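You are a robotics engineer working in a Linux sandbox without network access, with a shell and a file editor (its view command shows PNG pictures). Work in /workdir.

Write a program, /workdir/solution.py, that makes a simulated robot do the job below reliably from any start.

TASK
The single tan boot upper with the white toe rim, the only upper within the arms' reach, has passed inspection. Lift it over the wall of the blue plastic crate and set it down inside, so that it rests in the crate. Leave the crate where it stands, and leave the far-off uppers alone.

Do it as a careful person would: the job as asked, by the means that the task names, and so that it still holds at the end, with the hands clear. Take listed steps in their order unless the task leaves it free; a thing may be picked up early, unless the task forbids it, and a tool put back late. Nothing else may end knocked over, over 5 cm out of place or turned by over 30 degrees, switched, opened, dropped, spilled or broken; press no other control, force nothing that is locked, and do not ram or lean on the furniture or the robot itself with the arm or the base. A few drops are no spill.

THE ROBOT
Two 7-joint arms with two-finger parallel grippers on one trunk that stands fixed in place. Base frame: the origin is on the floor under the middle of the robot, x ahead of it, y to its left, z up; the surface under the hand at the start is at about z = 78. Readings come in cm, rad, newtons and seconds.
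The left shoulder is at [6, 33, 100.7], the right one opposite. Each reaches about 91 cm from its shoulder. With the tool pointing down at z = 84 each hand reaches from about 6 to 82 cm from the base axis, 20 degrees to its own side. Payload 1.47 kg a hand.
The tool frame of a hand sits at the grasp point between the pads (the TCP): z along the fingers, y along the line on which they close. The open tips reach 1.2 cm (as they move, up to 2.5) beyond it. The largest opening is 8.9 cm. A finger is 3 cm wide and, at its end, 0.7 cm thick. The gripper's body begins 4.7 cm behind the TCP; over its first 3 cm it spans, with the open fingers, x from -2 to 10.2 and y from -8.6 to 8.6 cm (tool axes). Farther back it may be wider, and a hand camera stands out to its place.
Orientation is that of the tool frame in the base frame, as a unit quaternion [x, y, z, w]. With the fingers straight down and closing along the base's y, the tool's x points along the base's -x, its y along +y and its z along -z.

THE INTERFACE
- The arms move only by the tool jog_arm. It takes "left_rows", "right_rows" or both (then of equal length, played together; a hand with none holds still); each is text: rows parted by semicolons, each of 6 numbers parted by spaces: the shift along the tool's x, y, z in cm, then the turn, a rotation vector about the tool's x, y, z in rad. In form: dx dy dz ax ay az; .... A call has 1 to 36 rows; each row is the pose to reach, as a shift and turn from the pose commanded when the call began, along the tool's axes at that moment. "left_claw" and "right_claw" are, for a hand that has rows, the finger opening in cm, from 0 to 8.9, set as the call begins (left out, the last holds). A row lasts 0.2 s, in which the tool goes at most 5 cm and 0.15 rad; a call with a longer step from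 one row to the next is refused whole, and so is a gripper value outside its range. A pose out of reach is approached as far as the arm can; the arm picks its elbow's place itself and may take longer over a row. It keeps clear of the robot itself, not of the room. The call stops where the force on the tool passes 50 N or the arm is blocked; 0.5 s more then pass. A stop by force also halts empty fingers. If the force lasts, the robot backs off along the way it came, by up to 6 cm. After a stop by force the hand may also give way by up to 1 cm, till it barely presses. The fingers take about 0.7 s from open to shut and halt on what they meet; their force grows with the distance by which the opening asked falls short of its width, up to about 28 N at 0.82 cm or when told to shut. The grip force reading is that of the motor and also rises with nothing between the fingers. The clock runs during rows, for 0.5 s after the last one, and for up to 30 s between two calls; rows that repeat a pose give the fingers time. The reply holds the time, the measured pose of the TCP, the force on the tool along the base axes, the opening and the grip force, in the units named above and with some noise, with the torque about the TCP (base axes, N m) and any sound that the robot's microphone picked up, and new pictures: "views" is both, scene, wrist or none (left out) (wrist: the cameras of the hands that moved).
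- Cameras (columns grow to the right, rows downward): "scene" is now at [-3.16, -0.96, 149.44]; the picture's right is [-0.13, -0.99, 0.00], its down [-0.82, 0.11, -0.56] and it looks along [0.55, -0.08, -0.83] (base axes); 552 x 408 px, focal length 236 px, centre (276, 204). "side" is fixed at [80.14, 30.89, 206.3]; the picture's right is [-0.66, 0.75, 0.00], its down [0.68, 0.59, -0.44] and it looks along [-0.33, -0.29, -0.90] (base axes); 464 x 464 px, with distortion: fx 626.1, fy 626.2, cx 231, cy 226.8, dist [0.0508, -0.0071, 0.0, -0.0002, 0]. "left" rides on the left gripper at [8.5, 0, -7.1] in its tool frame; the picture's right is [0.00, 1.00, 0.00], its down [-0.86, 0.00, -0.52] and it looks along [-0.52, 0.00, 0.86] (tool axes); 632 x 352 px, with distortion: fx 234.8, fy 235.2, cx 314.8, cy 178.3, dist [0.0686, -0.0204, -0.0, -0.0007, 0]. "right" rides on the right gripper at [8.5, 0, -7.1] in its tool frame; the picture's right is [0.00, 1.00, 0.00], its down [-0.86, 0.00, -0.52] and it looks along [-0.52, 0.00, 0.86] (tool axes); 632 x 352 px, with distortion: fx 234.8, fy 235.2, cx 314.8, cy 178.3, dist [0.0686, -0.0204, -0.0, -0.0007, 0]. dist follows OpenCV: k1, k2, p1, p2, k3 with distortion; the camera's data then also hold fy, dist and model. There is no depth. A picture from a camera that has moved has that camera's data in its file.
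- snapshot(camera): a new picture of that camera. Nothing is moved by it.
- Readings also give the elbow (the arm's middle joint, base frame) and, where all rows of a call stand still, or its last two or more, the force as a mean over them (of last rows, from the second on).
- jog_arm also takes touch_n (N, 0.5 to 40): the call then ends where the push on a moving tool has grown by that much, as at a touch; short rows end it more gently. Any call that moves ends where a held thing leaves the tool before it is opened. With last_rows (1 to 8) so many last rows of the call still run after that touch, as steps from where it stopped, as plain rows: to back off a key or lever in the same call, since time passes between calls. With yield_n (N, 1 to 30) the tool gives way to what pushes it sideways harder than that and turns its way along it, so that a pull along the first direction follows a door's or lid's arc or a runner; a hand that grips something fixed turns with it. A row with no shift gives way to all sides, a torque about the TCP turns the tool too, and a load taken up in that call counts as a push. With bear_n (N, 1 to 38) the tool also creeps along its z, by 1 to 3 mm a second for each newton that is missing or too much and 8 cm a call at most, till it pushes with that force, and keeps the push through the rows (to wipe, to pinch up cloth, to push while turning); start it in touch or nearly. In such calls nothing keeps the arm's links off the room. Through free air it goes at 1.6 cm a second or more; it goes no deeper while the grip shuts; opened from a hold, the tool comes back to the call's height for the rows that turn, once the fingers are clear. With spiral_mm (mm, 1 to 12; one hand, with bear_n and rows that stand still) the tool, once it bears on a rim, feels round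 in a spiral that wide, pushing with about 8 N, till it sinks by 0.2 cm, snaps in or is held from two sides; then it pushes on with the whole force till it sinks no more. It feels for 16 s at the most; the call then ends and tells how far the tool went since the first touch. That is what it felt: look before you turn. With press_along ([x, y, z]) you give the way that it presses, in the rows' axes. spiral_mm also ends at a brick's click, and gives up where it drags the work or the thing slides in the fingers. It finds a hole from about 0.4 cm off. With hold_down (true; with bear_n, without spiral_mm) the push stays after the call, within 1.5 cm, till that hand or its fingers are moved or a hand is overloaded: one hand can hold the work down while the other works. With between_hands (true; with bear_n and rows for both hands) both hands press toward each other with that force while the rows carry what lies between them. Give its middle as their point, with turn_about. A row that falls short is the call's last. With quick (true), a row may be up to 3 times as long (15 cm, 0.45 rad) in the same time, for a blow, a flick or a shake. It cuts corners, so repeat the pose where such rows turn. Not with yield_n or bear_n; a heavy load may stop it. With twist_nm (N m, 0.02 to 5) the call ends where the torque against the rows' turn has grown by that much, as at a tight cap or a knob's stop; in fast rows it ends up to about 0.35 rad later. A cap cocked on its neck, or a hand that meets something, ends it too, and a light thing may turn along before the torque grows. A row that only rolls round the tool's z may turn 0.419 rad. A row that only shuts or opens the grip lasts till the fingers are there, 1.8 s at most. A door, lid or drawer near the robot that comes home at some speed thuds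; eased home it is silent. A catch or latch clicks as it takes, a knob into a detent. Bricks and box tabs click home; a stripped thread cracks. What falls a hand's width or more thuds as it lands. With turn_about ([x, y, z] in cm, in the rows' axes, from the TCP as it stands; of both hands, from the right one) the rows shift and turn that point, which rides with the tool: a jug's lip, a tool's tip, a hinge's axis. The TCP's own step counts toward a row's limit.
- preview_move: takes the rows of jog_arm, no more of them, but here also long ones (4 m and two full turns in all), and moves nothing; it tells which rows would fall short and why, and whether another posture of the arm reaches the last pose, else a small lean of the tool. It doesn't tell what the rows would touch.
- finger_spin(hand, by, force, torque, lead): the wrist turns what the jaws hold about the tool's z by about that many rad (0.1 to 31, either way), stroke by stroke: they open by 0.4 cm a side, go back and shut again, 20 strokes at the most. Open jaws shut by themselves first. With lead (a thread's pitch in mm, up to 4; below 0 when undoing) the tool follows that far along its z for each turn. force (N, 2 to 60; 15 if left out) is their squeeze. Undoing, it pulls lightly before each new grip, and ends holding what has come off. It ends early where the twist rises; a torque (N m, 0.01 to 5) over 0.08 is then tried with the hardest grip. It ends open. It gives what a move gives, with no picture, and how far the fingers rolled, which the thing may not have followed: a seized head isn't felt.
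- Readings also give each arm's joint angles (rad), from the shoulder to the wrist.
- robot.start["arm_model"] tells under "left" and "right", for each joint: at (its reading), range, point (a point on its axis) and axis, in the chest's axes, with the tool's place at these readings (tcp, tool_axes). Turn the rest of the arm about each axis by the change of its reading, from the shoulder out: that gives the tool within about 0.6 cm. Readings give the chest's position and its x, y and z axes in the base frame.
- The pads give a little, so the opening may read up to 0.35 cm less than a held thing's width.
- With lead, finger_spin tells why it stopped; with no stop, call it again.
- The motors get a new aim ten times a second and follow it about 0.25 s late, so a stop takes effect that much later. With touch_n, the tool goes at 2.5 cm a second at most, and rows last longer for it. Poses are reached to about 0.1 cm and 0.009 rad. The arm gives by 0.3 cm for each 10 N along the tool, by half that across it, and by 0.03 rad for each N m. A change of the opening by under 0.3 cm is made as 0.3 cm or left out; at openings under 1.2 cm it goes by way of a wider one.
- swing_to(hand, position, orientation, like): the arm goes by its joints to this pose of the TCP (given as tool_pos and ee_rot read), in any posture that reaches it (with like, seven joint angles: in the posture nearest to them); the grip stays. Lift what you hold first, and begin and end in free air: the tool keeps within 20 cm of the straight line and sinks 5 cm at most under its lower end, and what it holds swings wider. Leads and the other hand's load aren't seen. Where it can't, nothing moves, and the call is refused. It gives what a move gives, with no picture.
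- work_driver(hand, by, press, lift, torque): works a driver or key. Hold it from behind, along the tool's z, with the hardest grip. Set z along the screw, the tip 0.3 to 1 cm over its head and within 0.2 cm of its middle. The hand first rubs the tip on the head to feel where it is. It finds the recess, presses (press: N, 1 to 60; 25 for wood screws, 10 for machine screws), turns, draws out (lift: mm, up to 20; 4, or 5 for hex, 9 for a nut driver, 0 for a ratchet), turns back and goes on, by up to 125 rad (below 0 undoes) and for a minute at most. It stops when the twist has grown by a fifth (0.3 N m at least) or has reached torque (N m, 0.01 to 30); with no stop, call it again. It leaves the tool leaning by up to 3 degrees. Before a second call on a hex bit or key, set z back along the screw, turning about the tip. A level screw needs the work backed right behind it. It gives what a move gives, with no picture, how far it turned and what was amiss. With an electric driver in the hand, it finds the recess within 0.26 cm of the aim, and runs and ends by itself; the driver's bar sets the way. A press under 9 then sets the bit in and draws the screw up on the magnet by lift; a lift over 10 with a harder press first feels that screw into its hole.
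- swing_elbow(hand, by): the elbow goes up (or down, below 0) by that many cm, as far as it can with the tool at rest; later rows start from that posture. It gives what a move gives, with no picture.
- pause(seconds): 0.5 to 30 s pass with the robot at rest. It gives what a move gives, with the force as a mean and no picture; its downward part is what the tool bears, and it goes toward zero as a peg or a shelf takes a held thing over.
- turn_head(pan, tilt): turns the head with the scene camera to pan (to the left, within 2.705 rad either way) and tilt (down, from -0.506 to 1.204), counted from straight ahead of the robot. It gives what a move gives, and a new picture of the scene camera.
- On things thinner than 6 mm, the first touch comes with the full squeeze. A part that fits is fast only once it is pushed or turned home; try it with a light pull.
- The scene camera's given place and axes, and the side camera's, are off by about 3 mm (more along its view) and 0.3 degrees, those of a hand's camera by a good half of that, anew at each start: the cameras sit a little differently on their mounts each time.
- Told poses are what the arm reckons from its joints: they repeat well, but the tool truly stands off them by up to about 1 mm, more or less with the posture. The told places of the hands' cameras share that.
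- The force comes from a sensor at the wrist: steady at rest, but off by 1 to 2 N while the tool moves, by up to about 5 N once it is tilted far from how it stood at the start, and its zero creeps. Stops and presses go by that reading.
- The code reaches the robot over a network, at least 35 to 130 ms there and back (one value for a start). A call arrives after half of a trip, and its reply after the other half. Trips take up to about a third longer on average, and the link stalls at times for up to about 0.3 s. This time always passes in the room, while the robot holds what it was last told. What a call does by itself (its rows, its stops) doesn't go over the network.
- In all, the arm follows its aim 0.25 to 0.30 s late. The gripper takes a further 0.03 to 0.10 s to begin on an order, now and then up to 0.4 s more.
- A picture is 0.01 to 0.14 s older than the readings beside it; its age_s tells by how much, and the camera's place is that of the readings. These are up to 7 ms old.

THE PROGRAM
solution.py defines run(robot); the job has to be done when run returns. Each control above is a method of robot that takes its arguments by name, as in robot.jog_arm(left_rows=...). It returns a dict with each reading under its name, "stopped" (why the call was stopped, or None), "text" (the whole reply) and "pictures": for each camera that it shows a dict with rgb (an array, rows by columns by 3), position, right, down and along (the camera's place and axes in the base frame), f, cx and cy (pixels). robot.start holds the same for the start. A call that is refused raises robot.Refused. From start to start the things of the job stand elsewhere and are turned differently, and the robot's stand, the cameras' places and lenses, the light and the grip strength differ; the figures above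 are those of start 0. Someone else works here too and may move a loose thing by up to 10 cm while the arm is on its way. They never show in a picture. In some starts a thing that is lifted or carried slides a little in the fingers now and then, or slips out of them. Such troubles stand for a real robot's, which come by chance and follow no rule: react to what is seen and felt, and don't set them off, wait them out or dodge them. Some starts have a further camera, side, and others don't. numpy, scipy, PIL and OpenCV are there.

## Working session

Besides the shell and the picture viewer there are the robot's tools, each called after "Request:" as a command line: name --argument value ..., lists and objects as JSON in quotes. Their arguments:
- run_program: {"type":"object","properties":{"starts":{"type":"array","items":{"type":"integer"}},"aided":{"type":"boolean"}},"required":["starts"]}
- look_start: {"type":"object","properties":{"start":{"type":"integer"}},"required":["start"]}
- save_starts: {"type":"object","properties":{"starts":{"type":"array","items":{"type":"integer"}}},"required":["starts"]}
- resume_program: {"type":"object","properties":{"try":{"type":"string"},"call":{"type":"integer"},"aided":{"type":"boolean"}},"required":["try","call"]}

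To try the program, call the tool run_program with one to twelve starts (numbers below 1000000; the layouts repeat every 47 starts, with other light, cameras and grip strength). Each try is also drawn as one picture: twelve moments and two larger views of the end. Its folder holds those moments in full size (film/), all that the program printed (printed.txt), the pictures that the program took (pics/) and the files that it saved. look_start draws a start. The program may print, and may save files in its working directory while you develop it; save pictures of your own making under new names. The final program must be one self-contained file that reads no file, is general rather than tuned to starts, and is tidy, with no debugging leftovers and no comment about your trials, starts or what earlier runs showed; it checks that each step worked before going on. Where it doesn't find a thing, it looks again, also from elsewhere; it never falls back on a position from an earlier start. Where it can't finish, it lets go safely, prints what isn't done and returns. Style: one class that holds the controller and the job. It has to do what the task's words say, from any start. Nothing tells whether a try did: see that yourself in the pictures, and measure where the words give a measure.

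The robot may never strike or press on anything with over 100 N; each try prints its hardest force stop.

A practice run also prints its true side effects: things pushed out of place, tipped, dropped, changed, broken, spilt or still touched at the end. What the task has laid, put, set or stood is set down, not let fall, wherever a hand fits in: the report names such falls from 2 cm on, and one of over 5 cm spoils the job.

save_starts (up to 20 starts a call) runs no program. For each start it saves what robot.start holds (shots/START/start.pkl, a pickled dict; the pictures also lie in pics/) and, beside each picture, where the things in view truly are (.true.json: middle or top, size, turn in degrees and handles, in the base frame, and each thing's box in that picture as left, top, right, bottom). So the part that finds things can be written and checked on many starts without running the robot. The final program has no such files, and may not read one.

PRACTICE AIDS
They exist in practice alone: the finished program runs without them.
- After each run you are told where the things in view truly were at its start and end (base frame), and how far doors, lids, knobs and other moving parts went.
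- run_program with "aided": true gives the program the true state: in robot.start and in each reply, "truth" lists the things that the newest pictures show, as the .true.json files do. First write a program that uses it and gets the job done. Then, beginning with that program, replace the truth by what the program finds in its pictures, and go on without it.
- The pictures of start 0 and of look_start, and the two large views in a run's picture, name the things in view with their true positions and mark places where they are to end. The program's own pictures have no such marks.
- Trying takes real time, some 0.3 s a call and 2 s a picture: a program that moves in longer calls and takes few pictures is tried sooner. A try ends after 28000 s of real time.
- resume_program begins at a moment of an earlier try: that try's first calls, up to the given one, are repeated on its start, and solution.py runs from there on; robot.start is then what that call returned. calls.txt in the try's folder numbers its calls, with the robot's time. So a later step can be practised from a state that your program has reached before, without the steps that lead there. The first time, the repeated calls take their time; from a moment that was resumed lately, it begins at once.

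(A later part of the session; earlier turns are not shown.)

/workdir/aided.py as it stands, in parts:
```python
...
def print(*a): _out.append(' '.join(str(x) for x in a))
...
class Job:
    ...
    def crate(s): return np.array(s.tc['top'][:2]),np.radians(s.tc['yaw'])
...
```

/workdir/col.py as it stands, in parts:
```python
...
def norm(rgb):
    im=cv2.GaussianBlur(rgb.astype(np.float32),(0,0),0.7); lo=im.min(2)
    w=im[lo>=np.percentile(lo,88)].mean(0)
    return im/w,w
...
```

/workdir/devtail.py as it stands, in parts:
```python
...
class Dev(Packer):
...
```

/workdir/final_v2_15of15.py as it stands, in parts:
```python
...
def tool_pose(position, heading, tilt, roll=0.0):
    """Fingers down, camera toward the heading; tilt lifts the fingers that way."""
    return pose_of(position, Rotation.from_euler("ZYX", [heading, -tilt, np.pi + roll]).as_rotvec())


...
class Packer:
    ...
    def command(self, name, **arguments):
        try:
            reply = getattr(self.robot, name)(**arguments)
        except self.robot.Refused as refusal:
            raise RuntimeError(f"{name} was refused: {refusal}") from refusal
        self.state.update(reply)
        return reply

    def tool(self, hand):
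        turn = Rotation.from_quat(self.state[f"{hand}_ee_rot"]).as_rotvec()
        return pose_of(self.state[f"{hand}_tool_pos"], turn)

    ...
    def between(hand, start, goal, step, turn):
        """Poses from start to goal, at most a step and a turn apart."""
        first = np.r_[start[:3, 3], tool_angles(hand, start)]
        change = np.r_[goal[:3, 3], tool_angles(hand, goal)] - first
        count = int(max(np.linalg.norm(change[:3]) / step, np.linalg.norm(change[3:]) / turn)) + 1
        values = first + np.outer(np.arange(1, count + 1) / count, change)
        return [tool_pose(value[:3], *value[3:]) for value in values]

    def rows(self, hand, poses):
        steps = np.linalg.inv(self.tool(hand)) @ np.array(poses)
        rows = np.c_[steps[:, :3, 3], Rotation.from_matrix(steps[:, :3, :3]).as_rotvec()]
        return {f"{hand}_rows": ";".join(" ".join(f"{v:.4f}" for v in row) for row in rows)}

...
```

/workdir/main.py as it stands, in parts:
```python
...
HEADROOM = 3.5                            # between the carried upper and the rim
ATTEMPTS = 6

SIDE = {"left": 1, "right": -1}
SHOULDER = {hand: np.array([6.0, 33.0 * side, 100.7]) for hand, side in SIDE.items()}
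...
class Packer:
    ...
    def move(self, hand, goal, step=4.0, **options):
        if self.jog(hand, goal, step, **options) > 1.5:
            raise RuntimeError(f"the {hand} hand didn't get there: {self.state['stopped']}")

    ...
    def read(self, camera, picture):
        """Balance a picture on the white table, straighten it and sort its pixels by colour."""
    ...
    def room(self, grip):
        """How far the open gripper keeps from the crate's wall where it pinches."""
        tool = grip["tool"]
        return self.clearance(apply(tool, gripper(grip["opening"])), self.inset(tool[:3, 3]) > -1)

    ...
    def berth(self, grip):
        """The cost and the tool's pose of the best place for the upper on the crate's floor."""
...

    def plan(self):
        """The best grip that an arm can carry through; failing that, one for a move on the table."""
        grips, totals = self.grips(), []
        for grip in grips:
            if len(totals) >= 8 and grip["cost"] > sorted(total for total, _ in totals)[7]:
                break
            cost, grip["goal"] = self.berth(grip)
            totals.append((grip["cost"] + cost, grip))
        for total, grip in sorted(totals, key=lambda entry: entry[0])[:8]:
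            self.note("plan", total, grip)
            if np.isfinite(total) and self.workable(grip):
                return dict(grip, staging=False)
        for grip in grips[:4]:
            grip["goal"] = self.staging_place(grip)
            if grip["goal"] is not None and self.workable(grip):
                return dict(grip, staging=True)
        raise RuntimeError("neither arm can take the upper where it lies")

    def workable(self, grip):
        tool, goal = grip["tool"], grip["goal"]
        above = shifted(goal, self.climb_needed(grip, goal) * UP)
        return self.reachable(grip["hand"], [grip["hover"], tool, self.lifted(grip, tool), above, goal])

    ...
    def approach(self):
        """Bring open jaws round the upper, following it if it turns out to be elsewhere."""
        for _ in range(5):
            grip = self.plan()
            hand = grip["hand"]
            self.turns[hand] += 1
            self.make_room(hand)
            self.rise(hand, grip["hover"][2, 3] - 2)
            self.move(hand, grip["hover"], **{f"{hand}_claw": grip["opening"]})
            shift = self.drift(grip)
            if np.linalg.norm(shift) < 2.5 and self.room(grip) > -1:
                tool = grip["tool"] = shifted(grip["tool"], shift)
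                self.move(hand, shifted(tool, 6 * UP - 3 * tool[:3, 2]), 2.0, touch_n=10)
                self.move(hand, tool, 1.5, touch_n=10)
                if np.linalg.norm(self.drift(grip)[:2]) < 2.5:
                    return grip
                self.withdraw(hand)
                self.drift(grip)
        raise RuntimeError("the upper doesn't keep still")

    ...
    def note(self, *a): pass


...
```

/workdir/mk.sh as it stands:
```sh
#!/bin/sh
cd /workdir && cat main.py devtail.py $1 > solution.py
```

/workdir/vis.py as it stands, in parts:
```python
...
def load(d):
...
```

```bash
cd /workdir && cp final_v2_15of15.py solution.py && cut -c1-220 runs/022_start43/log.txt
```

```text
== search
#1 t1 jog_arm left [ 43.5  15.8 108. ] [-180.   -0.   -0.] F[-0.1 -0.2  0.2] op 8.87 el[  6.  36. 130.]  
#2 t7 jog_arm left [ 26.   46.1 122. ] [-52.  77.   1.] F[-0.4 -0.1 -0.1] op 8.87 el[-16.  33. 120.]  
#3 t8 jog_arm right [ 41.2 -20.9 108. ] [180.  -0.   0.] F[ 0.   0.2 -0.1] op 8.87 el[ 10. -49. 126.]  
#4 t14 jog_arm right [ 26.  -45.9 122. ] [51. 77.  0.] F[ 0.   1.8 -1.3] op 8.87 el[-21. -42. 111.]  
#5 t15 turn_head right [ 26.1 -45.9 122.1] [51. 77.  0.] F[ 0.   1.8 -1.3] op 8.87 el[-21. -42. 111.]  
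    fit 194.0 206.0 194.0 [ 55.  -30.5  84.6]
    L1 observe True crate [76.8 18.5  0. ] ypr[39.  0.  0.] upper [ 54.9 -31.5  78. ] ypr[86.  0.  0.] [ 55.  -30.5  84.6]
== approach
    plan 4.1 right open8.9 [ 54.9 -31.9  91.2] ypr[ 86. -46. 180.] -> [71.6 15.3 92.4] ypr[ 39. -46. 180.]
#10 t20 jog_arm right [ 54.7 -34.6 102.1] [86. 46.  0.] F[-0.4  1.8 -0.2] op 8.87 el[ 11. -52. 123.]  
    fit 165.3 188.7 165.3 [ 55.  -30.3  84.6]
    fit 165.2 188.8 165.2 [ 55.  -30.3  84.6]
    L2 observe True crate [76.8 18.5  0. ] ypr[39.  0.  0.] upper [ 54.9 -31.2  78. ] ypr[85.  0.  0.] [ 55.  -30.3  84.6]
#14 t23 jog_arm right [ 54.7 -33.9  99.3] [86. 46.  0.] F[-0.4  1.1 -0.3] op 8.87 el[ 11. -53. 122.]  
#15 t26 jog_arm right [ 54.9 -31.7  91.2] [86. 45. -0.] F[-0.1  1.1  0.1] op 8.87 el[ 14. -54. 121.]  
    fit 144.5 157.5 144.5 [ 55.  -30.5  84.6]
    fit 142.8 155.7 142.8 [ 55.  -30.5  84.6]
    L3 observe True crate [76.8 18.5  0. ] ypr[39.  0.  0.] upper [ 54.9 -31.5  78. ] ypr[85.  0.  0.] [ 55.  -30.5  84.6]
== pick_up
#19 t31 jog_arm right [ 54.9 -31.8  91.3] [86. 46. -0.] F[-0.5  1.1  0.8] op 0.61 el[ 13. -54. 120.]  
#20 t32 jog_arm right [ 54.9 -31.6  93.1] [86. 45. -0.] F[-0.4  1.2 -1.5] op 0.41 el[ 13. -53. 122.]  
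#21 t34 jog_arm right [ 54.8 -31.8  98.2] [86. 46. -0.] F[-0.6  1.  -1.5] op 0.41 el[ 12. -53. 122.]  
#22 t36 jog_arm right [ 54.9 -31.6 113.7] [86. 46. -0.] F[-0.5  1.2 -1.6] op 0.41 el[ 11. -50. 125.]  
== check_load
    fit 133.7 178.6 125.1 [ 56.7 -30.8 107. ]
    hang [ 56.8 -31.7 100.4] ypr[68. -2. -4.]
== put_in_crate
    berth 2.2 [70.9 15.2 92.4] ypr[ 39. -46. 180.]
#26 t42 jog_arm right [ 69.3  12.8 112. ] [42. 46.  0.] F[ 0.3  1.1 -1.5] op 0.41 el[ 32. -30. 114.]  
== recover
== put_on_table
#27 t47 jog_arm right [ 54.9 -31.6 112. ] [85. 46.  0.] F[-0.2  1.2 -1.5] op 0.41 el[ 20. -59. 105.]  
#28 t49 jog_arm right [ 55.  -31.8  97.2] [86. 46. -0.] F[-0.5  1.1 -1.5] op 0.41 el[ 16. -61.  98.]  
== lower
#29 t52 jog_arm right [ 54.9 -31.6  92.1] [86. 46. -0.] F[-0.5  1.1  1.6] op 0.41 el[ 14. -62.  98.] stopped in row 9 (right hand): the force on the tool changed by as muc 
== let_go
#30 t54 jog_arm right [ 54.9 -31.6  92. ] [86. 46.  0.] F[-0.4  1.  -0.3] op 8.87 el[ 15. -61.  98.]  
#31 t56 jog_arm right [ 54.7 -34.5 102.8] [86. 45.  0.] F[-0.3  1.3 -0.5] op 8.87 el[ 16. -61. 103.]  
== search
#32 t58 jog_arm right [ 54.7 -34.5 108. ] [86. 45.  0.] F[-0.3  1.2 -0.2] op 8.87 el[ 16. -60. 106.]  
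#33 t61 jog_arm right [ 26.1 -46.1 122. ] [51. 77.  0.] F[-0.1  1.5 -0.9] op 8.87 el[-18. -51.  99.]  
#34 t62 turn_head right [ 26.1 -46.1 122. ] [51. 77.  0.] F[-0.2  1.5 -0.9] op 8.87 el[-18. -51.  99.]  
    fit 195.6 207.0 195.6 [ 55.  -29.8  84.6]
    L5 observe True crate [76.8 18.2  0. ] ypr[39.  0.  0.] upper [ 55.  -30.7  78. ] ypr[90.  0.  0.] [ 55.  -29.8  84.6]
== approach
    plan 4.6 right open8.9 [ 55.  -31.1  91.2] ypr[ 90. -46. 180.] -> [71.5 15.1 92.4] ypr[ 39. -46. 180.]
#39 t67 jog_arm right [ 55.  -33.9 102. ] [90. 46.  0.] F[-0.8  1.3 -0.2] op 8.87 el[ 14. -59. 112.]  
    fit 166.2 188.3 166.2 [ 55.  -29.5  84.6]
    fit 164.2 186.3 164.2 [ 55.  -29.5  84.6]
    L6 observe True crate [76.8 18.5  0. ] ypr[39.  0.  0.] upper [ 55.  -30.5  78. ] ypr[88.  0.  0.] [ 55.  -29.5  84.6]
#43 t70 jog_arm right [ 54.8 -33.1  99.3] [90. 46. -0.] F[-0.5  1.  -0.1] op 8.87 el[ 13. -60. 111.]  
#44 t74 jog_arm right [ 55.  -30.9  91.2] [90. 46. -0.] F[-0.2  0.9  1.9] op 8.87 el[ 14. -61. 108.]  
    fit 145.4 157.3 145.4 [ 55.  -29.8  84.6]
    fit 143.4 155.4 143.4 [ 55.  -29.8  84.6]
    L7 observe True crate [76.8 18.5  0. ] ypr[39.  0.  0.] upper [ 55.  -30.7  78. ] ypr[88.  0.  0.] [ 55.  -29.8  84.6]
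== pick_up
#48 t79 jog_arm right [ 55.  -30.9  91.2] [90. 46. -0.] F[-1.   1.4  0.4] op 0.55 el[ 14. -61. 108.]  
#49 t79 jog_arm right [ 55.  -30.9  93.2] [89. 45.  1.] F[-0.3  1.3 -0.9] op 0.52 el[ 14. -60. 109.]  
#50 t81 jog_arm right [ 55.  -30.9  98.2] [89. 46.  0.] F[-0.4  1.  -1.4] op 0.49 el[ 14. -60. 111.]  
#51 t83 jog_arm right [ 54.9 -30.9 113.7] [90. 46. -0.] F[-0.5  1.7 -1.2] op 0.49 el[ 16. -57. 116.]  
== check_load
    fit 135.8 176.6 129.2 [ 56.2 -30.4 107.4]
    hang [ 56.1 -31.3 100.8] ypr[64. -2. -2.]
== put_in_crate
    berth 2.3 [71.3 15.1 92.4] ypr[ 48. -46. 180.]
#55 t88 jog_arm right [ 69.9  12.6 111.7] [50. 46. -0.] F[ 0.3  1.1 -1.6] op 0.49 el[ 32. -30. 115.]  
== recover
== put_on_table
#56 t92 jog_arm right [ 54.9 -30.9 111.5] [90. 46. -0.] F[-0.5  1.5 -1.4] op 0.49 el[ 19. -59. 108.]  
#57 t94 jog_arm right [ 54.9 -30.8  97.1] [89. 46.  1.] F[-0.7  1.  -1.4] op 0.49 el[ 16. -61. 101.]  
== lower
#58 t98 jog_arm right [ 55.  -30.9  92. ] [90. 46. -0.] F[-0.3  0.9  2. ] op 0.49 el[ 15. -61.  98.] stopped in row 8 (right hand): the force on the tool changed by as muc 
== let_go
#59 t100 jog_arm right [ 54.9 -30.8  91.9] [90. 46. -0.] F[-0.4  1.1  0. ] op 8.87 el[ 16. -61.  98.]  
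#60 t102 jog_arm right [ 54.9 -33.8 102.7] [90. 46. -0.] F[-0.4  1.  -0.2] op 8.87 el[ 17. -61. 104.]  
== search
#61 t103 jog_arm right [ 55.  -33.8 108. ] [90. 46. -0.] F[-0.7  1.1 -0.1] op 8.87 el[ 18. -60. 106.]  
#62 t106 jog_arm right [ 26.  -45.9 122. ] [51. 77.  0.] F[-0.3  1.9 -1.2] op 8.87 el[-17. -51.  99.]  
#63 t107 turn_head right [ 26.  -46.  122.1] [52. 77.  0.] F[ 0.   1.8 -1. ] op 8.87 el[-17. -51.  99.]  
    fit 196.5 207.3 196.5 [ 55.  -29.3  84.6]
    L9 observe True crate [76.8 18.2  0. ] ypr[39.  0.  0.] upper [ 55.  -30.2  78. ] ypr[92.  0.  0.] [ 55.  -29.3  84.6]
== approach
    plan 4.4 left open8.9 [ 55.  -30.6  91.2] ypr[-88. -46. 180.] -> [80.7 17.2 92.4] ypr[ 16. -46. 180.]
#68 t114 jog_arm left [ 55.  -27.6 102. ] [-88.  46.   0.] F[0.1 0.2 0. ] op 8.87 el[ 25.  19. 119.]  
    fit 169.2 191.6 169.2 [ 55.3 -29.3  84.6]
    fit 169.4 191.9 169.4 [ 55.2 -29.3  84.6]
    L10 observe True crate [76.8 18.2  0. ] ypr[39.  0.  0.] upper [ 55.3 -30.2  78. ] ypr[93.  0.  0.] [ 55.3 -29.3  84.6]
#72 t117 jog_arm left [ 55.3 -28.6  99.2] [-88.  46.  -0.] F[-0.1  0.4  0. ] op 8.87 el[ 26.  18. 118.]  
#73 t121 jog_arm left [ 55.3 -30.7  91.2] [-88.  46.  -0.] F[0.  0.  0.1] op 8.87 el[ 27.  16. 114.]  
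    fit 95.5 121.9 95.5 [ 55.3 -29.3  84.6]
    fit 96.0 124.2 96.0 [ 55.2 -29.2  84.6]
    L11 observe True crate [76.8 18.2  0. ] ypr[39.  0.  0.] upper [ 55.3 -30.2  78. ] ypr[93.  0.  0.] [ 55.3 -29.3  84.6]
== pick_up
#77 t129 jog_arm left [ 55.3 -30.6  91.3] [-88.  46.  -0.] F[ 0.3 -0.7  1.4] op 0.67 el[ 27.  16. 114.]  
#78 t130 jog_arm left [ 55.3 -30.7  93.2] [-89.  46.   1.] F[ 0.2 -0.4 -1.1] op 0.64 el[ 27.  16. 114.]  
#79 t131 jog_arm left [ 55.4 -30.6  98. ] [-88.  46.  -0.] F[ 0.  -0.2 -1.7] op 0.64 el[ 26.  17. 115.]  
#80 t133 jog_arm left [ 52.2 -26.6 113.9] [-88.  46.  -0.] F[ 0.1 -0.2 -1.7] op 0.64 el[ 23.  20. 122.]  
== check_load
    fit 102.1 146.1 96.1 [ 53.1 -26.1 107.6]
    hang [ 53.2 -27.2 101. ] ypr[83.  0. -2.]
== put_in_crate
    berth 1.2 [80.5 17.9 92.4] ypr[ 16. -46. 180.]
#84 t139 jog_arm left [ 80.3  17.9 111.5] [17. 46. -0.] F[-0.2 -0.1 -1.6] op 0.64 el[ 24.  23. 123.]  
== check_load
    fit 94.1 110.0 94.1 [ 78.6  18.4 105.2]
    hang [79.6 18.7 98.6] ypr[-172.    0.   -2.]
    berth 1.6 [80.6 17.8 92.4] ypr[ 17. -46. 180.]
#88 t140 jog_arm left [ 80.7  17.8 111.6] [17. 46. -0.] F[-0.1  0.1 -0.7] op 0.64 el[ 24.  23. 122.]  
== lower
#89 t148 jog_arm left [80.6 17.6 93. ] [17. 46. -0.] F[ 0.3 -0.7  1.4] op 0.64 el[ 26.  20. 119.] stopped in row 26 (left hand): the force on the tool changed by as muc 
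== let_go
#90 t151 jog_arm left [80.6 17.8 92.9] [17. 46. -0.] F[ 0.1 -0.2 -0.3] op 8.87 el[ 26.  20. 119.]  
#91 t153 jog_arm left [ 77.8  16.9 103.7] [17. 46. -0.] F[ 0.1  0.1 -0.4] op 8.87 el[ 22.  22. 123.]  
== search
#92 t154 jog_arm left [ 77.9  16.9 108. ] [17. 46. -0.] F[-0.4  0.1 -0.7] op 8.87 el[ 22.  23. 124.]  
#93 t158 jog_arm left [ 26.1  46.  122.1] [-52.  77.  -0.] F[-0.3 -0.5  0.3] op 8.87 el[-18.  51.  99.]  
#94 t159 turn_head right [ 26.  -46.  122.1] [52. 77.  0.] F[ 0.2  1.5 -1.3] op 8.87 el[-17. -51.  99.]  
    fit 127.8 179.5 127.8 [79.8 17.7 86.4]
    fit 124.0 175.4 124.0 [80.  17.7 85.8]
    L14 observe True crate [77.  18.5  0. ] ypr[39.  0.  0.] upper [80.8 18.1 79.8] ypr[-159.    0.    0.] [79.8 17.7 86.4]
== look_down_on
#98 t164 jog_arm left [ 69.8  19.6 116.2] [-12.  46.   0.] F[ 0.  -0.4 -0.2] op 8.87 el[ 13.  30. 130.]  
    fit 172.6 195.7 172.6 [78.8 17.5 86.4]
    fit 168.4 189.8 168.4 [79.  17.5 85.8]
    L15 observe True crate [76.8 18.5  0. ] ypr[39.  0.  0.] upper [79.8 17.8 79.8] ypr[-157.    0.    0.] [78.8 17.5 86.4]
```

```bash
cd /workdir && cat > t_why.py <<'E'

def run(robot):
    d = Dev(robot)
    r = d.command('pause', seconds=0.5)
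    print('joints', r['right_joint angles'], r['right_tool_pos'])
    goal = tool_pose((70.9, 15.2, 112.0), np.radians(39), np.radians(46))
    poses = d.between('right', d.tool('right'), goal, 2.5, 0.0875)
    print('PREVIEW fine', d.command('preview_move', **d.rows('right', poses))['text'])
    print('PREVIEW coarse', d.command('preview_move', **d.rows('right', d.between('right', d.tool('right'), goal, 25, 0.6)))['text'])
    r = d.command('jog_arm', **d.rows('right', poses)); print('JOG', r['text'])
    for i in range(2):
        poses = d.between('right', d.tool('right'), goal, 2.5, 0.0875)
        print('PREVIEW again', d.command('preview_move', **d.rows('right', poses))['text'])
        r = d.command('jog_arm', **d.rows('right', poses)); print('JOG again', r['text'])
    r = d.command('swing_elbow', hand='right', by=10); print('ELBOW', r['text'])
    poses = d.between('right', d.tool('right'), goal, 2.5, 0.0875)
    r = d.command('jog_arm', **d.rows('right', poses)); print('JOG again', r['text'])
E
./mk.sh t_why.py; sed -n 20,28p runs/022_start43/calls.txt; python3 - <<'E'
import pickle
d=pickle.load(open('/workdir/shots/1/start.pkl','rb'))
print(d['arm_model']['right'])
E
```

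```text
20 32.3 s jog_arm
21 33.5 s jog_arm
22 35.8 s jog_arm
23 35.8 s snapshot
24 35.9 s snapshot
25 36.0 s snapshot
26 41.6 s jog_arm
27 46.8 s jog_arm
28 49.0 s jog_arm
{'at': [1.57673, -0.68714, -0.86656, 2.02336, -0.5058, 1.60274, -2.31989], 'range': [[-3.05433, 3.05433], [-2.02458, 2.05949], [-3.05433, 3.05433], [-0.05236, 3.15905], [-3.05433, 3.05433], [-1.65806, 3.10669], [-3.05433, 3.05433]], 'point': [[6.0, -33.0, 0.0], [6.0, -33.0, 0.0], [6.11, -51.59, 22.65], [10.09, -48.94, 24.81], [36.02, -26.59, 32.66], [36.02, -26.59, 32.66], [41.21, -21.04, 22.96]], 'axis': [[0.0, 0.0, 1.0], [-1.0, -0.0059, 0.0], [0.0037, -0.6343, 0.773], [-0.6509, 0.5854, 0.4835], [0.6811, 0.7315, 0.0314], [-0.7318, 0.6815, -0.001], [0.0003, -0.0011, -1.0]], 'slides': [False, False, False, False, False, False, False], 'tcp': [41.21, -21.06, 7.98], 'tool_axes': [[-1.0, 0.0008, -0.0003], [0.0008, 1.0, -0.0011], [0.0003, -0.0011, -1.0]]}
```

Request:
resume_program --try "022_start43" --call 25

```text
start 43: the program ran to its end; ended at 46 s after 10 calls; force stops 0; side effects: upper e is still touched; picture: runs/023_start43/film.png
truly, at the start (base frame, cm): single boot upper from beside the counter middle [55.0, -30.4, 84.6]; pass crate top [76.7, 18.4, 79.2], turned 39.0 degrees; plastic crate middle [76.7, 18.4, 86.5], turned 39.0 degrees; count key middle [73.0, -22.1, 83.1], slid to -0.0 (shut 0.0, open 0.5); zero key middle [73.1, -24.0, 83.1], slid to -0.0 (shut 0.0, open 0.5); tally counter middle [73.1, -22.9, 80.4], turned -87.0 degrees
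truly, at the end (base frame, cm): single boot upper from beside the counter middle [72.0, 12.7, 105.4]; pass crate top [76.7, 18.4, 79.2], turned 39.0 degrees; plastic crate middle [76.7, 18.4, 86.5], turned 39.0 degrees; count key middle [73.0, -22.1, 83.1], slid to -0.0 (shut 0.0, open 0.5)
truly, parts that move: count key slides from 0 (shut) to 5 (open) mm: -0 at the start, -0 to -0 on the way, -0 at the end; zero key slides from 0 (shut) to 5 (open) mm: -0 at the start, -0 to -0 on the way, -0 at the end
 -0.846, 2.295, 0.689, 1.662, -1.567]
left_elbow: [-16.4, 33.29, 120.3]
right_tool_pos: [69.86, 12.37, 112.03]
right_ee_rot: [0.86, 0.33, 0.364, -0.141]
right_contact_force: [0.2, 1.2, -1.6]
right_torque: [-0.1, 0.01, -0.04]
right_opening: 0.41
right_finger_force: 28.0
right_joint angles: [3.058, -1.089, -1.595, 1.093, -1.391, 1.005, 0.368]
right_elbow: [32.39, -29.9, 114.21]
right hand out of reach, approached as far as the arm can: row 1 (row 1: joint 1 at its end (1 is at the shoulder); short by 1.5 cm and 0.035 rad)
right joints allow a turn about the tool's z of: [2.618, -3.316]
chest position: [-0.01, 0.0, 100.69]
chest axes: [[1.0, 0.0, 0.0], [0.0, 1.0, 0.0], [0.0, 0.0, 1.0]]
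head pan, tilt: [0.0, 0.798]
ELBOW t: 45.6
left_tool_pos: [26.04, 46.07, 122.02]
left_ee_rot: [0.703, -0.341, 0.563, 0.271]
left_contact_force: [0.0, -0.3, 0.2]
left_torque: [0.02, 0.02, 0.02]
left_opening: 8.87
left_finger_force: 0.1
left_joint angles: [-0.162, -0.96, -0.846, 2.295, 0.689, 1.662, -1.567]
left_elbow: [-16.4, 33.29, 120.3]
right_tool_pos: [69.86, 12.38, 112.02]
right_ee_rot: [0.86, 0.33, 0.364, -0.141]
right_contact_force: [0.2, 1.3, -1.7]
right_torque: [-0.11, 0.0, -0.06]
right_opening: 0.41
right_finger_force: 27.9
right_joint angles: [3.06, -1.089, -1.595, 1.093, -1.391, 1.005, 0.368]
right_elbow: [32.39, -29.9, 114.21]
right hand out of reach, approached as far as the arm can: row 1
chest position: [-0.01, 0.0, 100.69]
chest axes: [[1.0, 0.0, 0.0], [0.0, 1.0, 0.0], [0.0, 0.0, 1.0]]
head pan, tilt: [0.0, 0.798]
JOG again t: 46.4
left_tool_pos: [26.04, 46.07, 122.02]
left_ee_rot: [0.703, -0.341, 0.563, 0.271]
left_contact_force: [0.1, -0.3, 0.3]
left_torque: [0.03, 0.04, 0.0]
left_opening: 8.87
left_finger_force: 0.1
left_joint angles: [-0.162, -0.96, -0.846, 2.295, 0.689, 1.662, -1.567]
left_elbow: [-16.4, 33.29, 120.3]
right_tool_pos: [69.97, 12.28, 112.07]
right_ee_rot: [0.861, 0.326, 0.363, -0.139]
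right_contact_force: [0.1, 1.4, -1.5]
right_torque: [-0.13, 0.01, -0.08]
right_opening: 0.41
right_finger_force: 28.2
right_joint angles: [3.061, -1.086, -1.599, 1.087, -1.393, 1.009, 0.374]
right_elbow: [32.3, -29.81, 114.2]
right hand out of reach, approached as far as the arm can: row 1 (row 1: joint 1 at its end (1 is at the shoulder); short by 1.5 cm and 0.017 rad)
right joints allow a turn about the tool's z of: [2.618, -3.316]
chest position: [-0.01, 0.0, 100.69]
chest axes: [[1.0, 0.0, 0.0], [0.0, 1.0, 0.0], [0.0, 0.0, 1.0]]
head pan, tilt: [0.0, 0.798]
```

```bash
cd /workdir && cp final_v2_15of15.py solution.py && grep -v -E '^(left_|chest|head|right_torque|right_opening|right_finger|right_ee|right_contact)' runs/023_start43/printed.txt | cut -c1-400
```

```text
joints [1.576, -0.628, -1.475, 1.672, 0.168, 1.396, -1.44] [54.93, -31.62, 113.66]
PREVIEW fine right hand would fall short: row 19, 20 (row 19: joint 1 at its end (1 is at the shoulder); short by 0.6 cm and 0.017 rad; another posture of the arm reaches the last pose)
PREVIEW coarse right hand would fall short: row 2 (row 2: joint 1 at its end (1 is at the shoulder); short by 3.1 cm and 0.052 rad; another posture of the arm reaches the last pose)
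JOG t: 42.3
right_tool_pos: [69.93, 12.13, 111.96]
right_joint angles: [3.054, -1.035, -1.681, 1.103, -1.299, 0.953, 0.358]
right_elbow: [31.9, -30.01, 115.19]
right hand out of reach, approached as far as the arm can: row 19 (row 19: joint 1 at its end (1 is at the shoulder); short by 0.6 cm and 0.017 rad)
right joints allow a turn about the tool's z of: [2.618, -3.316]
PREVIEW again right hand would fall short: row 1, 2 (row 1: joint 1 at its end (1 is at the shoulder); short by 1.5 cm and 0.017 rad; another posture of the arm reaches the last pose)
JOG again t: 43.9
right_tool_pos: [69.85, 12.37, 112.05]
right_joint angles: [3.06, -1.089, -1.595, 1.091, -1.391, 1.007, 0.368]
right_elbow: [32.39, -29.9, 114.21]
right hand out of reach, approached as far as the arm can: row 1 (row 1: joint 1 at its end (1 is at the shoulder); short by 1.5 cm and 0.017 rad)
right joints allow a turn about the tool's z of: [2.618, -3.316]
PREVIEW again right hand would fall short: row 1, 2 (row 1: joint 1 at its end (1 is at the shoulder); short by 1.5 cm and 0.035 rad; another posture of the arm reaches the last pose)
JOG again t: 44.7
right_tool_pos: [69.86, 12.37, 112.03]
right_joint angles: [3.058, -1.089, -1.595, 1.093, -1.391, 1.005, 0.368]
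right_elbow: [32.39, -29.9, 114.21]
right hand out of reach, approached as far as the arm can: row 1 (row 1: joint 1 at its end (1 is at the shoulder); short by 1.5 cm and 0.035 rad)
right joints allow a turn about the tool's z of: [2.618, -3.316]
ELBOW t: 45.6
right_tool_pos: [69.86, 12.38, 112.02]
right_joint angles: [3.06, -1.089, -1.595, 1.093, -1.391, 1.005, 0.368]
right_elbow: [32.39, -29.9, 114.21]
right hand out of reach, approached as far as the arm can: row 1
JOG again t: 46.4
right_tool_pos: [69.97, 12.28, 112.07]
right_joint angles: [3.061, -1.086, -1.599, 1.087, -1.393, 1.009, 0.374]
right_elbow: [32.3, -29.81, 114.2]
right hand out of reach, approached as far as the arm can: row 1 (row 1: joint 1 at its end (1 is at the shoulder); short by 1.5 cm and 0.017 rad)
right joints allow a turn about the tool's z of: [2.618, -3.316]
```

```bash
cd /workdir && cat > jl.py <<'E'
import pickle,glob,numpy as np,sys
lo=np.array([-3.054,-2.025,-3.054,-0.052,-3.054,-1.658,-3.054]);hi=np.array([3.054,2.059,3.054,3.159,3.054,3.107,3.054])
for f in sorted(glob.glob('runs/*/log.pkl')):
    if int(f[5:8])<int(sys.argv[1]): continue
    try: L=pickle.load(open(f,'rb'))
    except Exception as e: continue
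    out=[]
    for h in ('left','right'):
        best=None
        for rec in L:
            st=rec[3]
            if h+'_joint angles' not in st or st[h+'_opening']>2: continue
            q=np.array(st[h+'_joint angles']); m=np.minimum(q-lo,hi-q)
            if best is None or m.min()<best[0]: best=(m.min(),m.argmin()+1,q,st[h+'_tool_pos'])
        if best: out.append(f"{h} margin {best[0]:.2f} j{best[1]} q={np.round(best[2],1)} at {np.round(best[3])}")
    print(f[5:-8],*out)
E
python3 jl.py 10
```

```text
012_start5 left margin 1.07 j1 q=[-2.  -0.9  1.6  1.3  0.8  1.1  0.8] at [ 73.  23. 112.]
013_start11 left margin 1.04 j3 q=[ 2.   0.6 -2.   2.   0.6  0.9  0.6] at [ 59.  24. 113.]
014_start21 left margin 1.29 j4 q=[ 0.7 -0.1 -0.   1.9  0.3  1.   0.3] at [ 46.  -2. 113.]
015_start26 left margin 1.25 j4 q=[-0.7 -0.3  0.6  1.9  0.6  1.6 -0.8] at [ 46.  19. 112.]
016_start14
017_start146 left margin 1.16 j4 q=[ 0.6  0.6  0.5  1.1  0.4  1.  -1. ] at [ 44. -30. 114.]
017_start242 left margin 1.16 j4 q=[ 0.4  0.6  0.7  1.1  0.2  0.9 -0.9] at [ 46. -29. 114.]
017_start470027 right margin 1.20 j4 q=[ 0.  -0.3 -0.5  2.   0.5  1.6 -1.8] at [ 43. -40. 114.]
017_start47021 left margin 1.08 j4 q=[ 0.8  0.6  0.1  1.   0.6  1.1 -1.1] at [ 44. -30. 114.]
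017_start4711 left margin 1.10 j4 q=[ 0.7  0.6 -0.1  1.   0.7  1.1 -1.1] at [ 56. -21. 114.]
017_start478 left margin 1.10 j4 q=[ 0.6  0.5  0.3  1.   0.3  1.2 -0.9] at [ 46. -25. 114.]
017_start48 right margin 1.20 j4 q=[ 1.1 -0.7 -1.1  2.   0.2  1.3 -1.4] at [ 48. -33. 114.]
017_start940028 right margin 1.08 j4 q=[ 0.6 -0.4 -0.7  2.1  0.5  1.3 -1.6] at [ 47. -28. 114.]
017_start94025 right margin 1.25 j7 q=[-0.3 -0.1 -0.   1.8  0.6  1.6 -1.8] at [ 49. -33. 114.]
017_start9417 left margin 1.10 j4 q=[ 0.6  0.6  0.5  1.   0.3  1.  -0.9] at [ 44. -31. 114.]
017_start949 left margin 1.08 j4 q=[ 0.5  0.6  0.4  1.   0.4  1.  -1. ] at [ 51. -26. 114.]
017_start97 left margin 1.07 j4 q=[ 0.6  0.7  0.4  1.   0.2  0.8 -0.9] at [ 49. -32. 114.]
018_start12 left margin 1.13 j4 q=[ 0.6  0.6  0.4  1.1  0.4  0.9 -0.9] at [ 49. -28. 114.]
018_start25 right margin 1.37 j4 q=[ 1.  -0.4 -1.2  1.8  0.3  1.5 -1.6] at [ 50. -36. 114.]
018_start27 right margin 1.18 j4 q=[ 0.8 -0.7 -0.9  2.   0.1  1.5 -1.4] at [ 43. -40. 114.]
018_start29 right margin 1.23 j4 q=[ 0.7 -0.4 -0.8  1.9  0.4  1.4 -1.5] at [ 48. -33. 114.]
018_start30 left margin 1.08 j4 q=[ 0.7  0.6  0.1  1.   0.6  1.  -1. ] at [ 50. -27. 114.]
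018_start7 left margin 1.17 j4 q=[ 0.8  0.5  0.2  1.1  0.5  0.9 -1. ] at [ 46. -30. 114.]
019_start0 left margin 1.18 j2 q=[-1.3 -0.8  1.2  1.9  0.9  1.  -0.2] at [ 59.  13. 112.] right margin 1.16 j4 q=[ 0.8 -0.7 -0.9  2.   0.1  1.5 -1.4] at [ 43. -36. 114.]
019_start19 left margin 1.00 j4 q=[-0.3 -0.4  0.1  2.2  0.8  1.6 -1.8] at [ 41.  19. 114.]
019_start24 left margin 0.99 j3 q=[-1.8 -0.8  2.1  1.   1.4  1.4 -1.3] at [ 43. -31. 114.]
019_start31 left margin 0.96 j4 q=[ 0.2 -0.3  0.4  2.2  0.   0.4  0.1] at [ 51.   1. 114.]
019_start5 left margin 1.20 j4 q=[ 0.6  0.6  0.5  1.2  0.4  0.9 -1. ] at [ 44. -30. 114.]
022_start43 left margin 1.10 j4 q=[ 0.6  0.6  0.4  1.   0.4  0.9 -0.9] at [ 52. -27. 114.] right margin 0.94 j2 q=[ 1.8 -1.1 -1.2  1.6 -0.3  1.5 -1.1] at [ 55. -31. 114.]
```

```bash
cd /workdir && cp main.py main_v2.py && python3 - <<'E'
s=open('main.py').read()
a=s.index("    def plan(self):")
b=s.index("        for grip in grips[:4]:")
print(s[a:b])
new='''    def shortlist(self, hand, grips):
        """The few grips of a hand that cost least together with their places in the crate."""
        best = []
        for grip in (grip for grip in grips if grip["hand"] == hand):
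            if len(best) == CANDIDATES and grip["cost"] > best[-1]["total"]:
                break
            cost, grip["goal"] = self.berth(grip)
            grip["total"] = grip["cost"] + cost
            if np.isfinite(cost):
                best = sorted([*best, grip], key=lambda option: option["total"])[:CANDIDATES]
        return best

    def plan(self):
        """The best grip that an arm can carry through; failing that, one for a move on the table."""
        grips = self.grips()
        options = [grip for hand in SIDE for grip in self.shortlist(hand, grips)]
        for grip in sorted(options, key=lambda option: option["total"]):
            self.note("plan", grip["total"], grip)
            if self.workable(grip):
                return dict(grip, staging=False)
'''
s=s[:a]+new+s[b:]
s=s.replace("ATTEMPTS = 6\n","ATTEMPTS = 6\nCANDIDATES = 6                            # grips per hand whose route is previewed\n")
old="            if np.linalg.norm(shift) < 2.5 and self.room(grip) > -1:\n"
assert old in s
s=s.replace(old,"            if np.linalg.norm(shift) < 2.5 and self.room(grip) > -1 and self.workable(grip):\n")
old='''    def workable(self, grip):
'''
s=s.replace(old,old+'''        """Whether the arm, from its present posture, reaches the whole route of a grip."""\n''')
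old='raise RuntimeError("the upper doesn\'t keep still")'
assert old in s
s=s.replace(old,'raise RuntimeError("the jaws didn\'t get round the upper")')
old='''f"the {hand} hand didn't get there: {self.state['stopped']}"'''
assert old in s
s=s.replace(old,'''f"the {hand} hand fell short: {self.state['stopped'] or 'out of reach'}"''')
open('main.py','w').write(s)
E
diff main_v2.py main.py; ./mk.sh
```

```text
    def plan(self):
        """The best grip that an arm can carry through; failing that, one for a move on the table."""
        grips, totals = self.grips(), []
        for grip in grips:
            if len(totals) >= 8 and grip["cost"] > sorted(total for total, _ in totals)[7]:
                break
            cost, grip["goal"] = self.berth(grip)
            totals.append((grip["cost"] + cost, grip))
        for total, grip in sorted(totals, key=lambda entry: entry[0])[:8]:
            self.note("plan", total, grip)
            if np.isfinite(total) and self.workable(grip):
                return dict(grip, staging=False)

18a19
> CANDIDATES = 6                            # grips per hand whose route is previewed
230c231
<             raise RuntimeError(f"the {hand} hand didn't get there: {self.state['stopped']}")
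---
>             raise RuntimeError(f"the {hand} hand fell short: {self.state['stopped'] or 'out of reach'}")
568,572c569,573
<     def plan(self):
<         """The best grip that an arm can carry through; failing that, one for a move on the table."""
<         grips, totals = self.grips(), []
<         for grip in grips:
<             if len(totals) >= 8 and grip["cost"] > sorted(total for total, _ in totals)[7]:
---
>     def shortlist(self, hand, grips):
>         """The few grips of a hand that cost least together with their places in the crate."""
>         best = []
>         for grip in (grip for grip in grips if grip["hand"] == hand):
>             if len(best) == CANDIDATES and grip["cost"] > best[-1]["total"]:
575,578c576,587
<             totals.append((grip["cost"] + cost, grip))
<         for total, grip in sorted(totals, key=lambda entry: entry[0])[:8]:
<             self.note("plan", total, grip)
<             if np.isfinite(total) and self.workable(grip):
---
>             grip["total"] = grip["cost"] + cost
>             if np.isfinite(cost):
>                 best = sorted([*best, grip], key=lambda option: option["total"])[:CANDIDATES]
>         return best
> 
>     def plan(self):
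>         """The best grip that an arm can carry through; failing that, one for a move on the table."""
>         grips = self.grips()
>         options = [grip for hand in SIDE for grip in self.shortlist(hand, grips)]
>         for grip in sorted(options, key=lambda option: option["total"]):
>             self.note("plan", grip["total"], grip)
>             if self.workable(grip):
586a596
>         """Whether the arm, from its present posture, reaches the whole route of a grip."""
603c613
<             if np.linalg.norm(shift) < 2.5 and self.room(grip) > -1:
---
>             if np.linalg.norm(shift) < 2.5 and self.room(grip) > -1 and self.workable(grip):
611c621
<         raise RuntimeError("the upper doesn't keep still")
---
>         raise RuntimeError("the jaws didn't get round the upper")
```

Request:
run_program --starts '[43,90,137,184]'

```text
start 43: the program ran to its end; ended at 85 s after 54 calls; force stops 0; side effects: none; picture: runs/024_start43/film.png
truly, at the start (base frame, cm): single boot upper from beside the counter middle [55.0, -30.4, 84.6]; pass crate top [76.7, 18.4, 79.2], turned 39.0 degrees; plastic crate middle [76.7, 18.4, 86.5], turned 39.0 degrees; count key middle [73.0, -22.1, 83.1], slid to -0.0 (shut 0.0, open 0.5); zero key middle [73.1, -24.0, 83.1], slid to -0.0 (shut 0.0, open 0.5); tally counter middle [73.1, -22.9, 80.4], turned -87.0 degrees
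truly, at the end (base frame, cm): single boot upper from beside the counter middle [79.6, 18.0, 85.8]; pass crate top [76.7, 18.4, 79.2], turned 39.0 degrees; plastic crate middle [76.7, 18.4, 86.5], turned 39.0 degrees
truly, parts that move: count key slides from 0 (shut) to 5 (open) mm: -0 at the start, -0 to -0 on the way, -0 at the end; zero key slides from 0 (shut) to 5 (open) mm: -0 at the start, -0 to -0 on the way, -0 at the end; detector power key slides from 0 (shut) to 2 (open) mm: -0 at the start, -0 to -0 on the way, -0 at the end
Done: the upper rests in the crate.

start 90: the program ran to its end; ended at 144 s after 88 calls; force stops 0; side effects: none; picture: runs/024_start90/film.png
truly, at the start (base frame, cm): single boot upper from beside the counter middle [55.0, -30.4, 84.6]; pass crate top [76.7, 18.4, 79.2], turned 39.0 degrees; zero key middle [73.1, -24.0, 83.1], slid to -0.0 (shut 0.0, open 0.5); count key middle [73.0, -22.1, 83.1], slid to -0.0 (shut 0.0, open 0.5); tally counter middle [73.1, -22.9, 80.4], turned -87.0 degrees; plastic crate middle [76.7, 18.4, 86.5], turned 39.0 degrees; detector test card middle [74.6, -32.8, 78.2], turned -81.0 degrees; suede brush middle [73.5, -47.4, 79.4], turned -79.0 degrees
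truly, at the end (base frame, cm): single boot upper from beside the counter middle [78.7, 17.8, 85.8]; pass crate top [76.7, 18.4, 79.2], turned 39.0 degrees; plastic crate middle [76.7, 18.4, 86.5], turned 39.0 degrees
truly, parts that move: zero key slides from 0 (shut) to 5 (open) mm: -0 at the start, -0 to -0 on the way, -0 at the end; count key slides from 0 (shut) to 5 (open) mm: -0 at the start, -0 to -0 on the way, -0 at the end; detector power key slides from 0 (shut) to 2 (open) mm: -0 at the start, -0 to -0 on the way, -0 at the end
Starting over: the right hand fell short: out of reach.
Done: the upper rests in the crate.

start 137: the program ran to its end; ended at 85 s after 53 calls; force stops 0; side effects: none; picture: runs/024_start137/film.png
truly, at the start (base frame, cm): single boot upper from beside the counter middle [55.0, -30.4, 84.6]; pass crate top [76.7, 18.4, 79.2], turned 39.0 degrees; zero key middle [73.1, -24.0, 83.1], slid to -0.0 (shut 0.0, open 0.5); count key middle [73.0, -22.1, 83.1], slid to -0.0 (shut 0.0, open 0.5); tally counter middle [73.1, -22.9, 80.4], turned -87.0 degrees; detector test card middle [74.6, -32.8, 78.2], turned -81.0 degrees; suede brush middle [73.5, -47.4, 79.4], turned -79.0 degrees; plastic crate middle [76.7, 18.4, 86.5], turned 39.0 degrees; eraser middle [74.7, -60.3, 78.6], turned -17.0 degrees
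truly, at the end (base frame, cm): single boot upper from beside the counter middle [79.7, 18.0, 85.8]; pass crate top [76.7, 18.4, 79.2], turned 39.0 degrees; plastic crate middle [76.7, 18.4, 86.5], turned 39.0 degrees
truly, parts that move: zero key slides from 0 (shut) to 5 (open) mm: -0 at the start, -0 to -0 on the way, -0 at the end; count key slides from 0 (shut) to 5 (open) mm: -0 at the start, -0 to -0 on the way, -0 at the end; detector power key slides from 0 (shut) to 2 (open) mm: -0 at the start, -0 to -0 on the way, -0 at the end
Done: the upper rests in the crate.

start 184: the program ran to its end; ended at 80 s after 52 calls; force stops 0; side effects: none; picture: runs/024_start184/film.png
truly, at the start (base frame, cm): single boot upper from beside the counter middle [54.9, -30.4, 84.6]; pass crate top [76.7, 18.4, 79.2], turned 39.0 degrees
truly, at the end (base frame, cm): single boot upper from beside the counter middle [79.8, 18.3, 85.8]; pass crate top [76.7, 18.4, 79.2], turned 39.0 degrees; plastic crate middle [76.7, 18.4, 86.5], turned 39.0 degrees
truly, parts that move: count key slides from 0 (shut) to 5 (open) mm: -0 at the start, -0 to -0 on the way, -0 at the end; detector power key slides from 0 (shut) to 2 (open) mm: -0 at the start, -0 to -0 on the way, -0 at the end; zero key slides from 0 (shut) to 5 (open) mm: -0 at the start, -0 to -0 on the way, -0 at the end
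Done: the upper rests in the crate.
```

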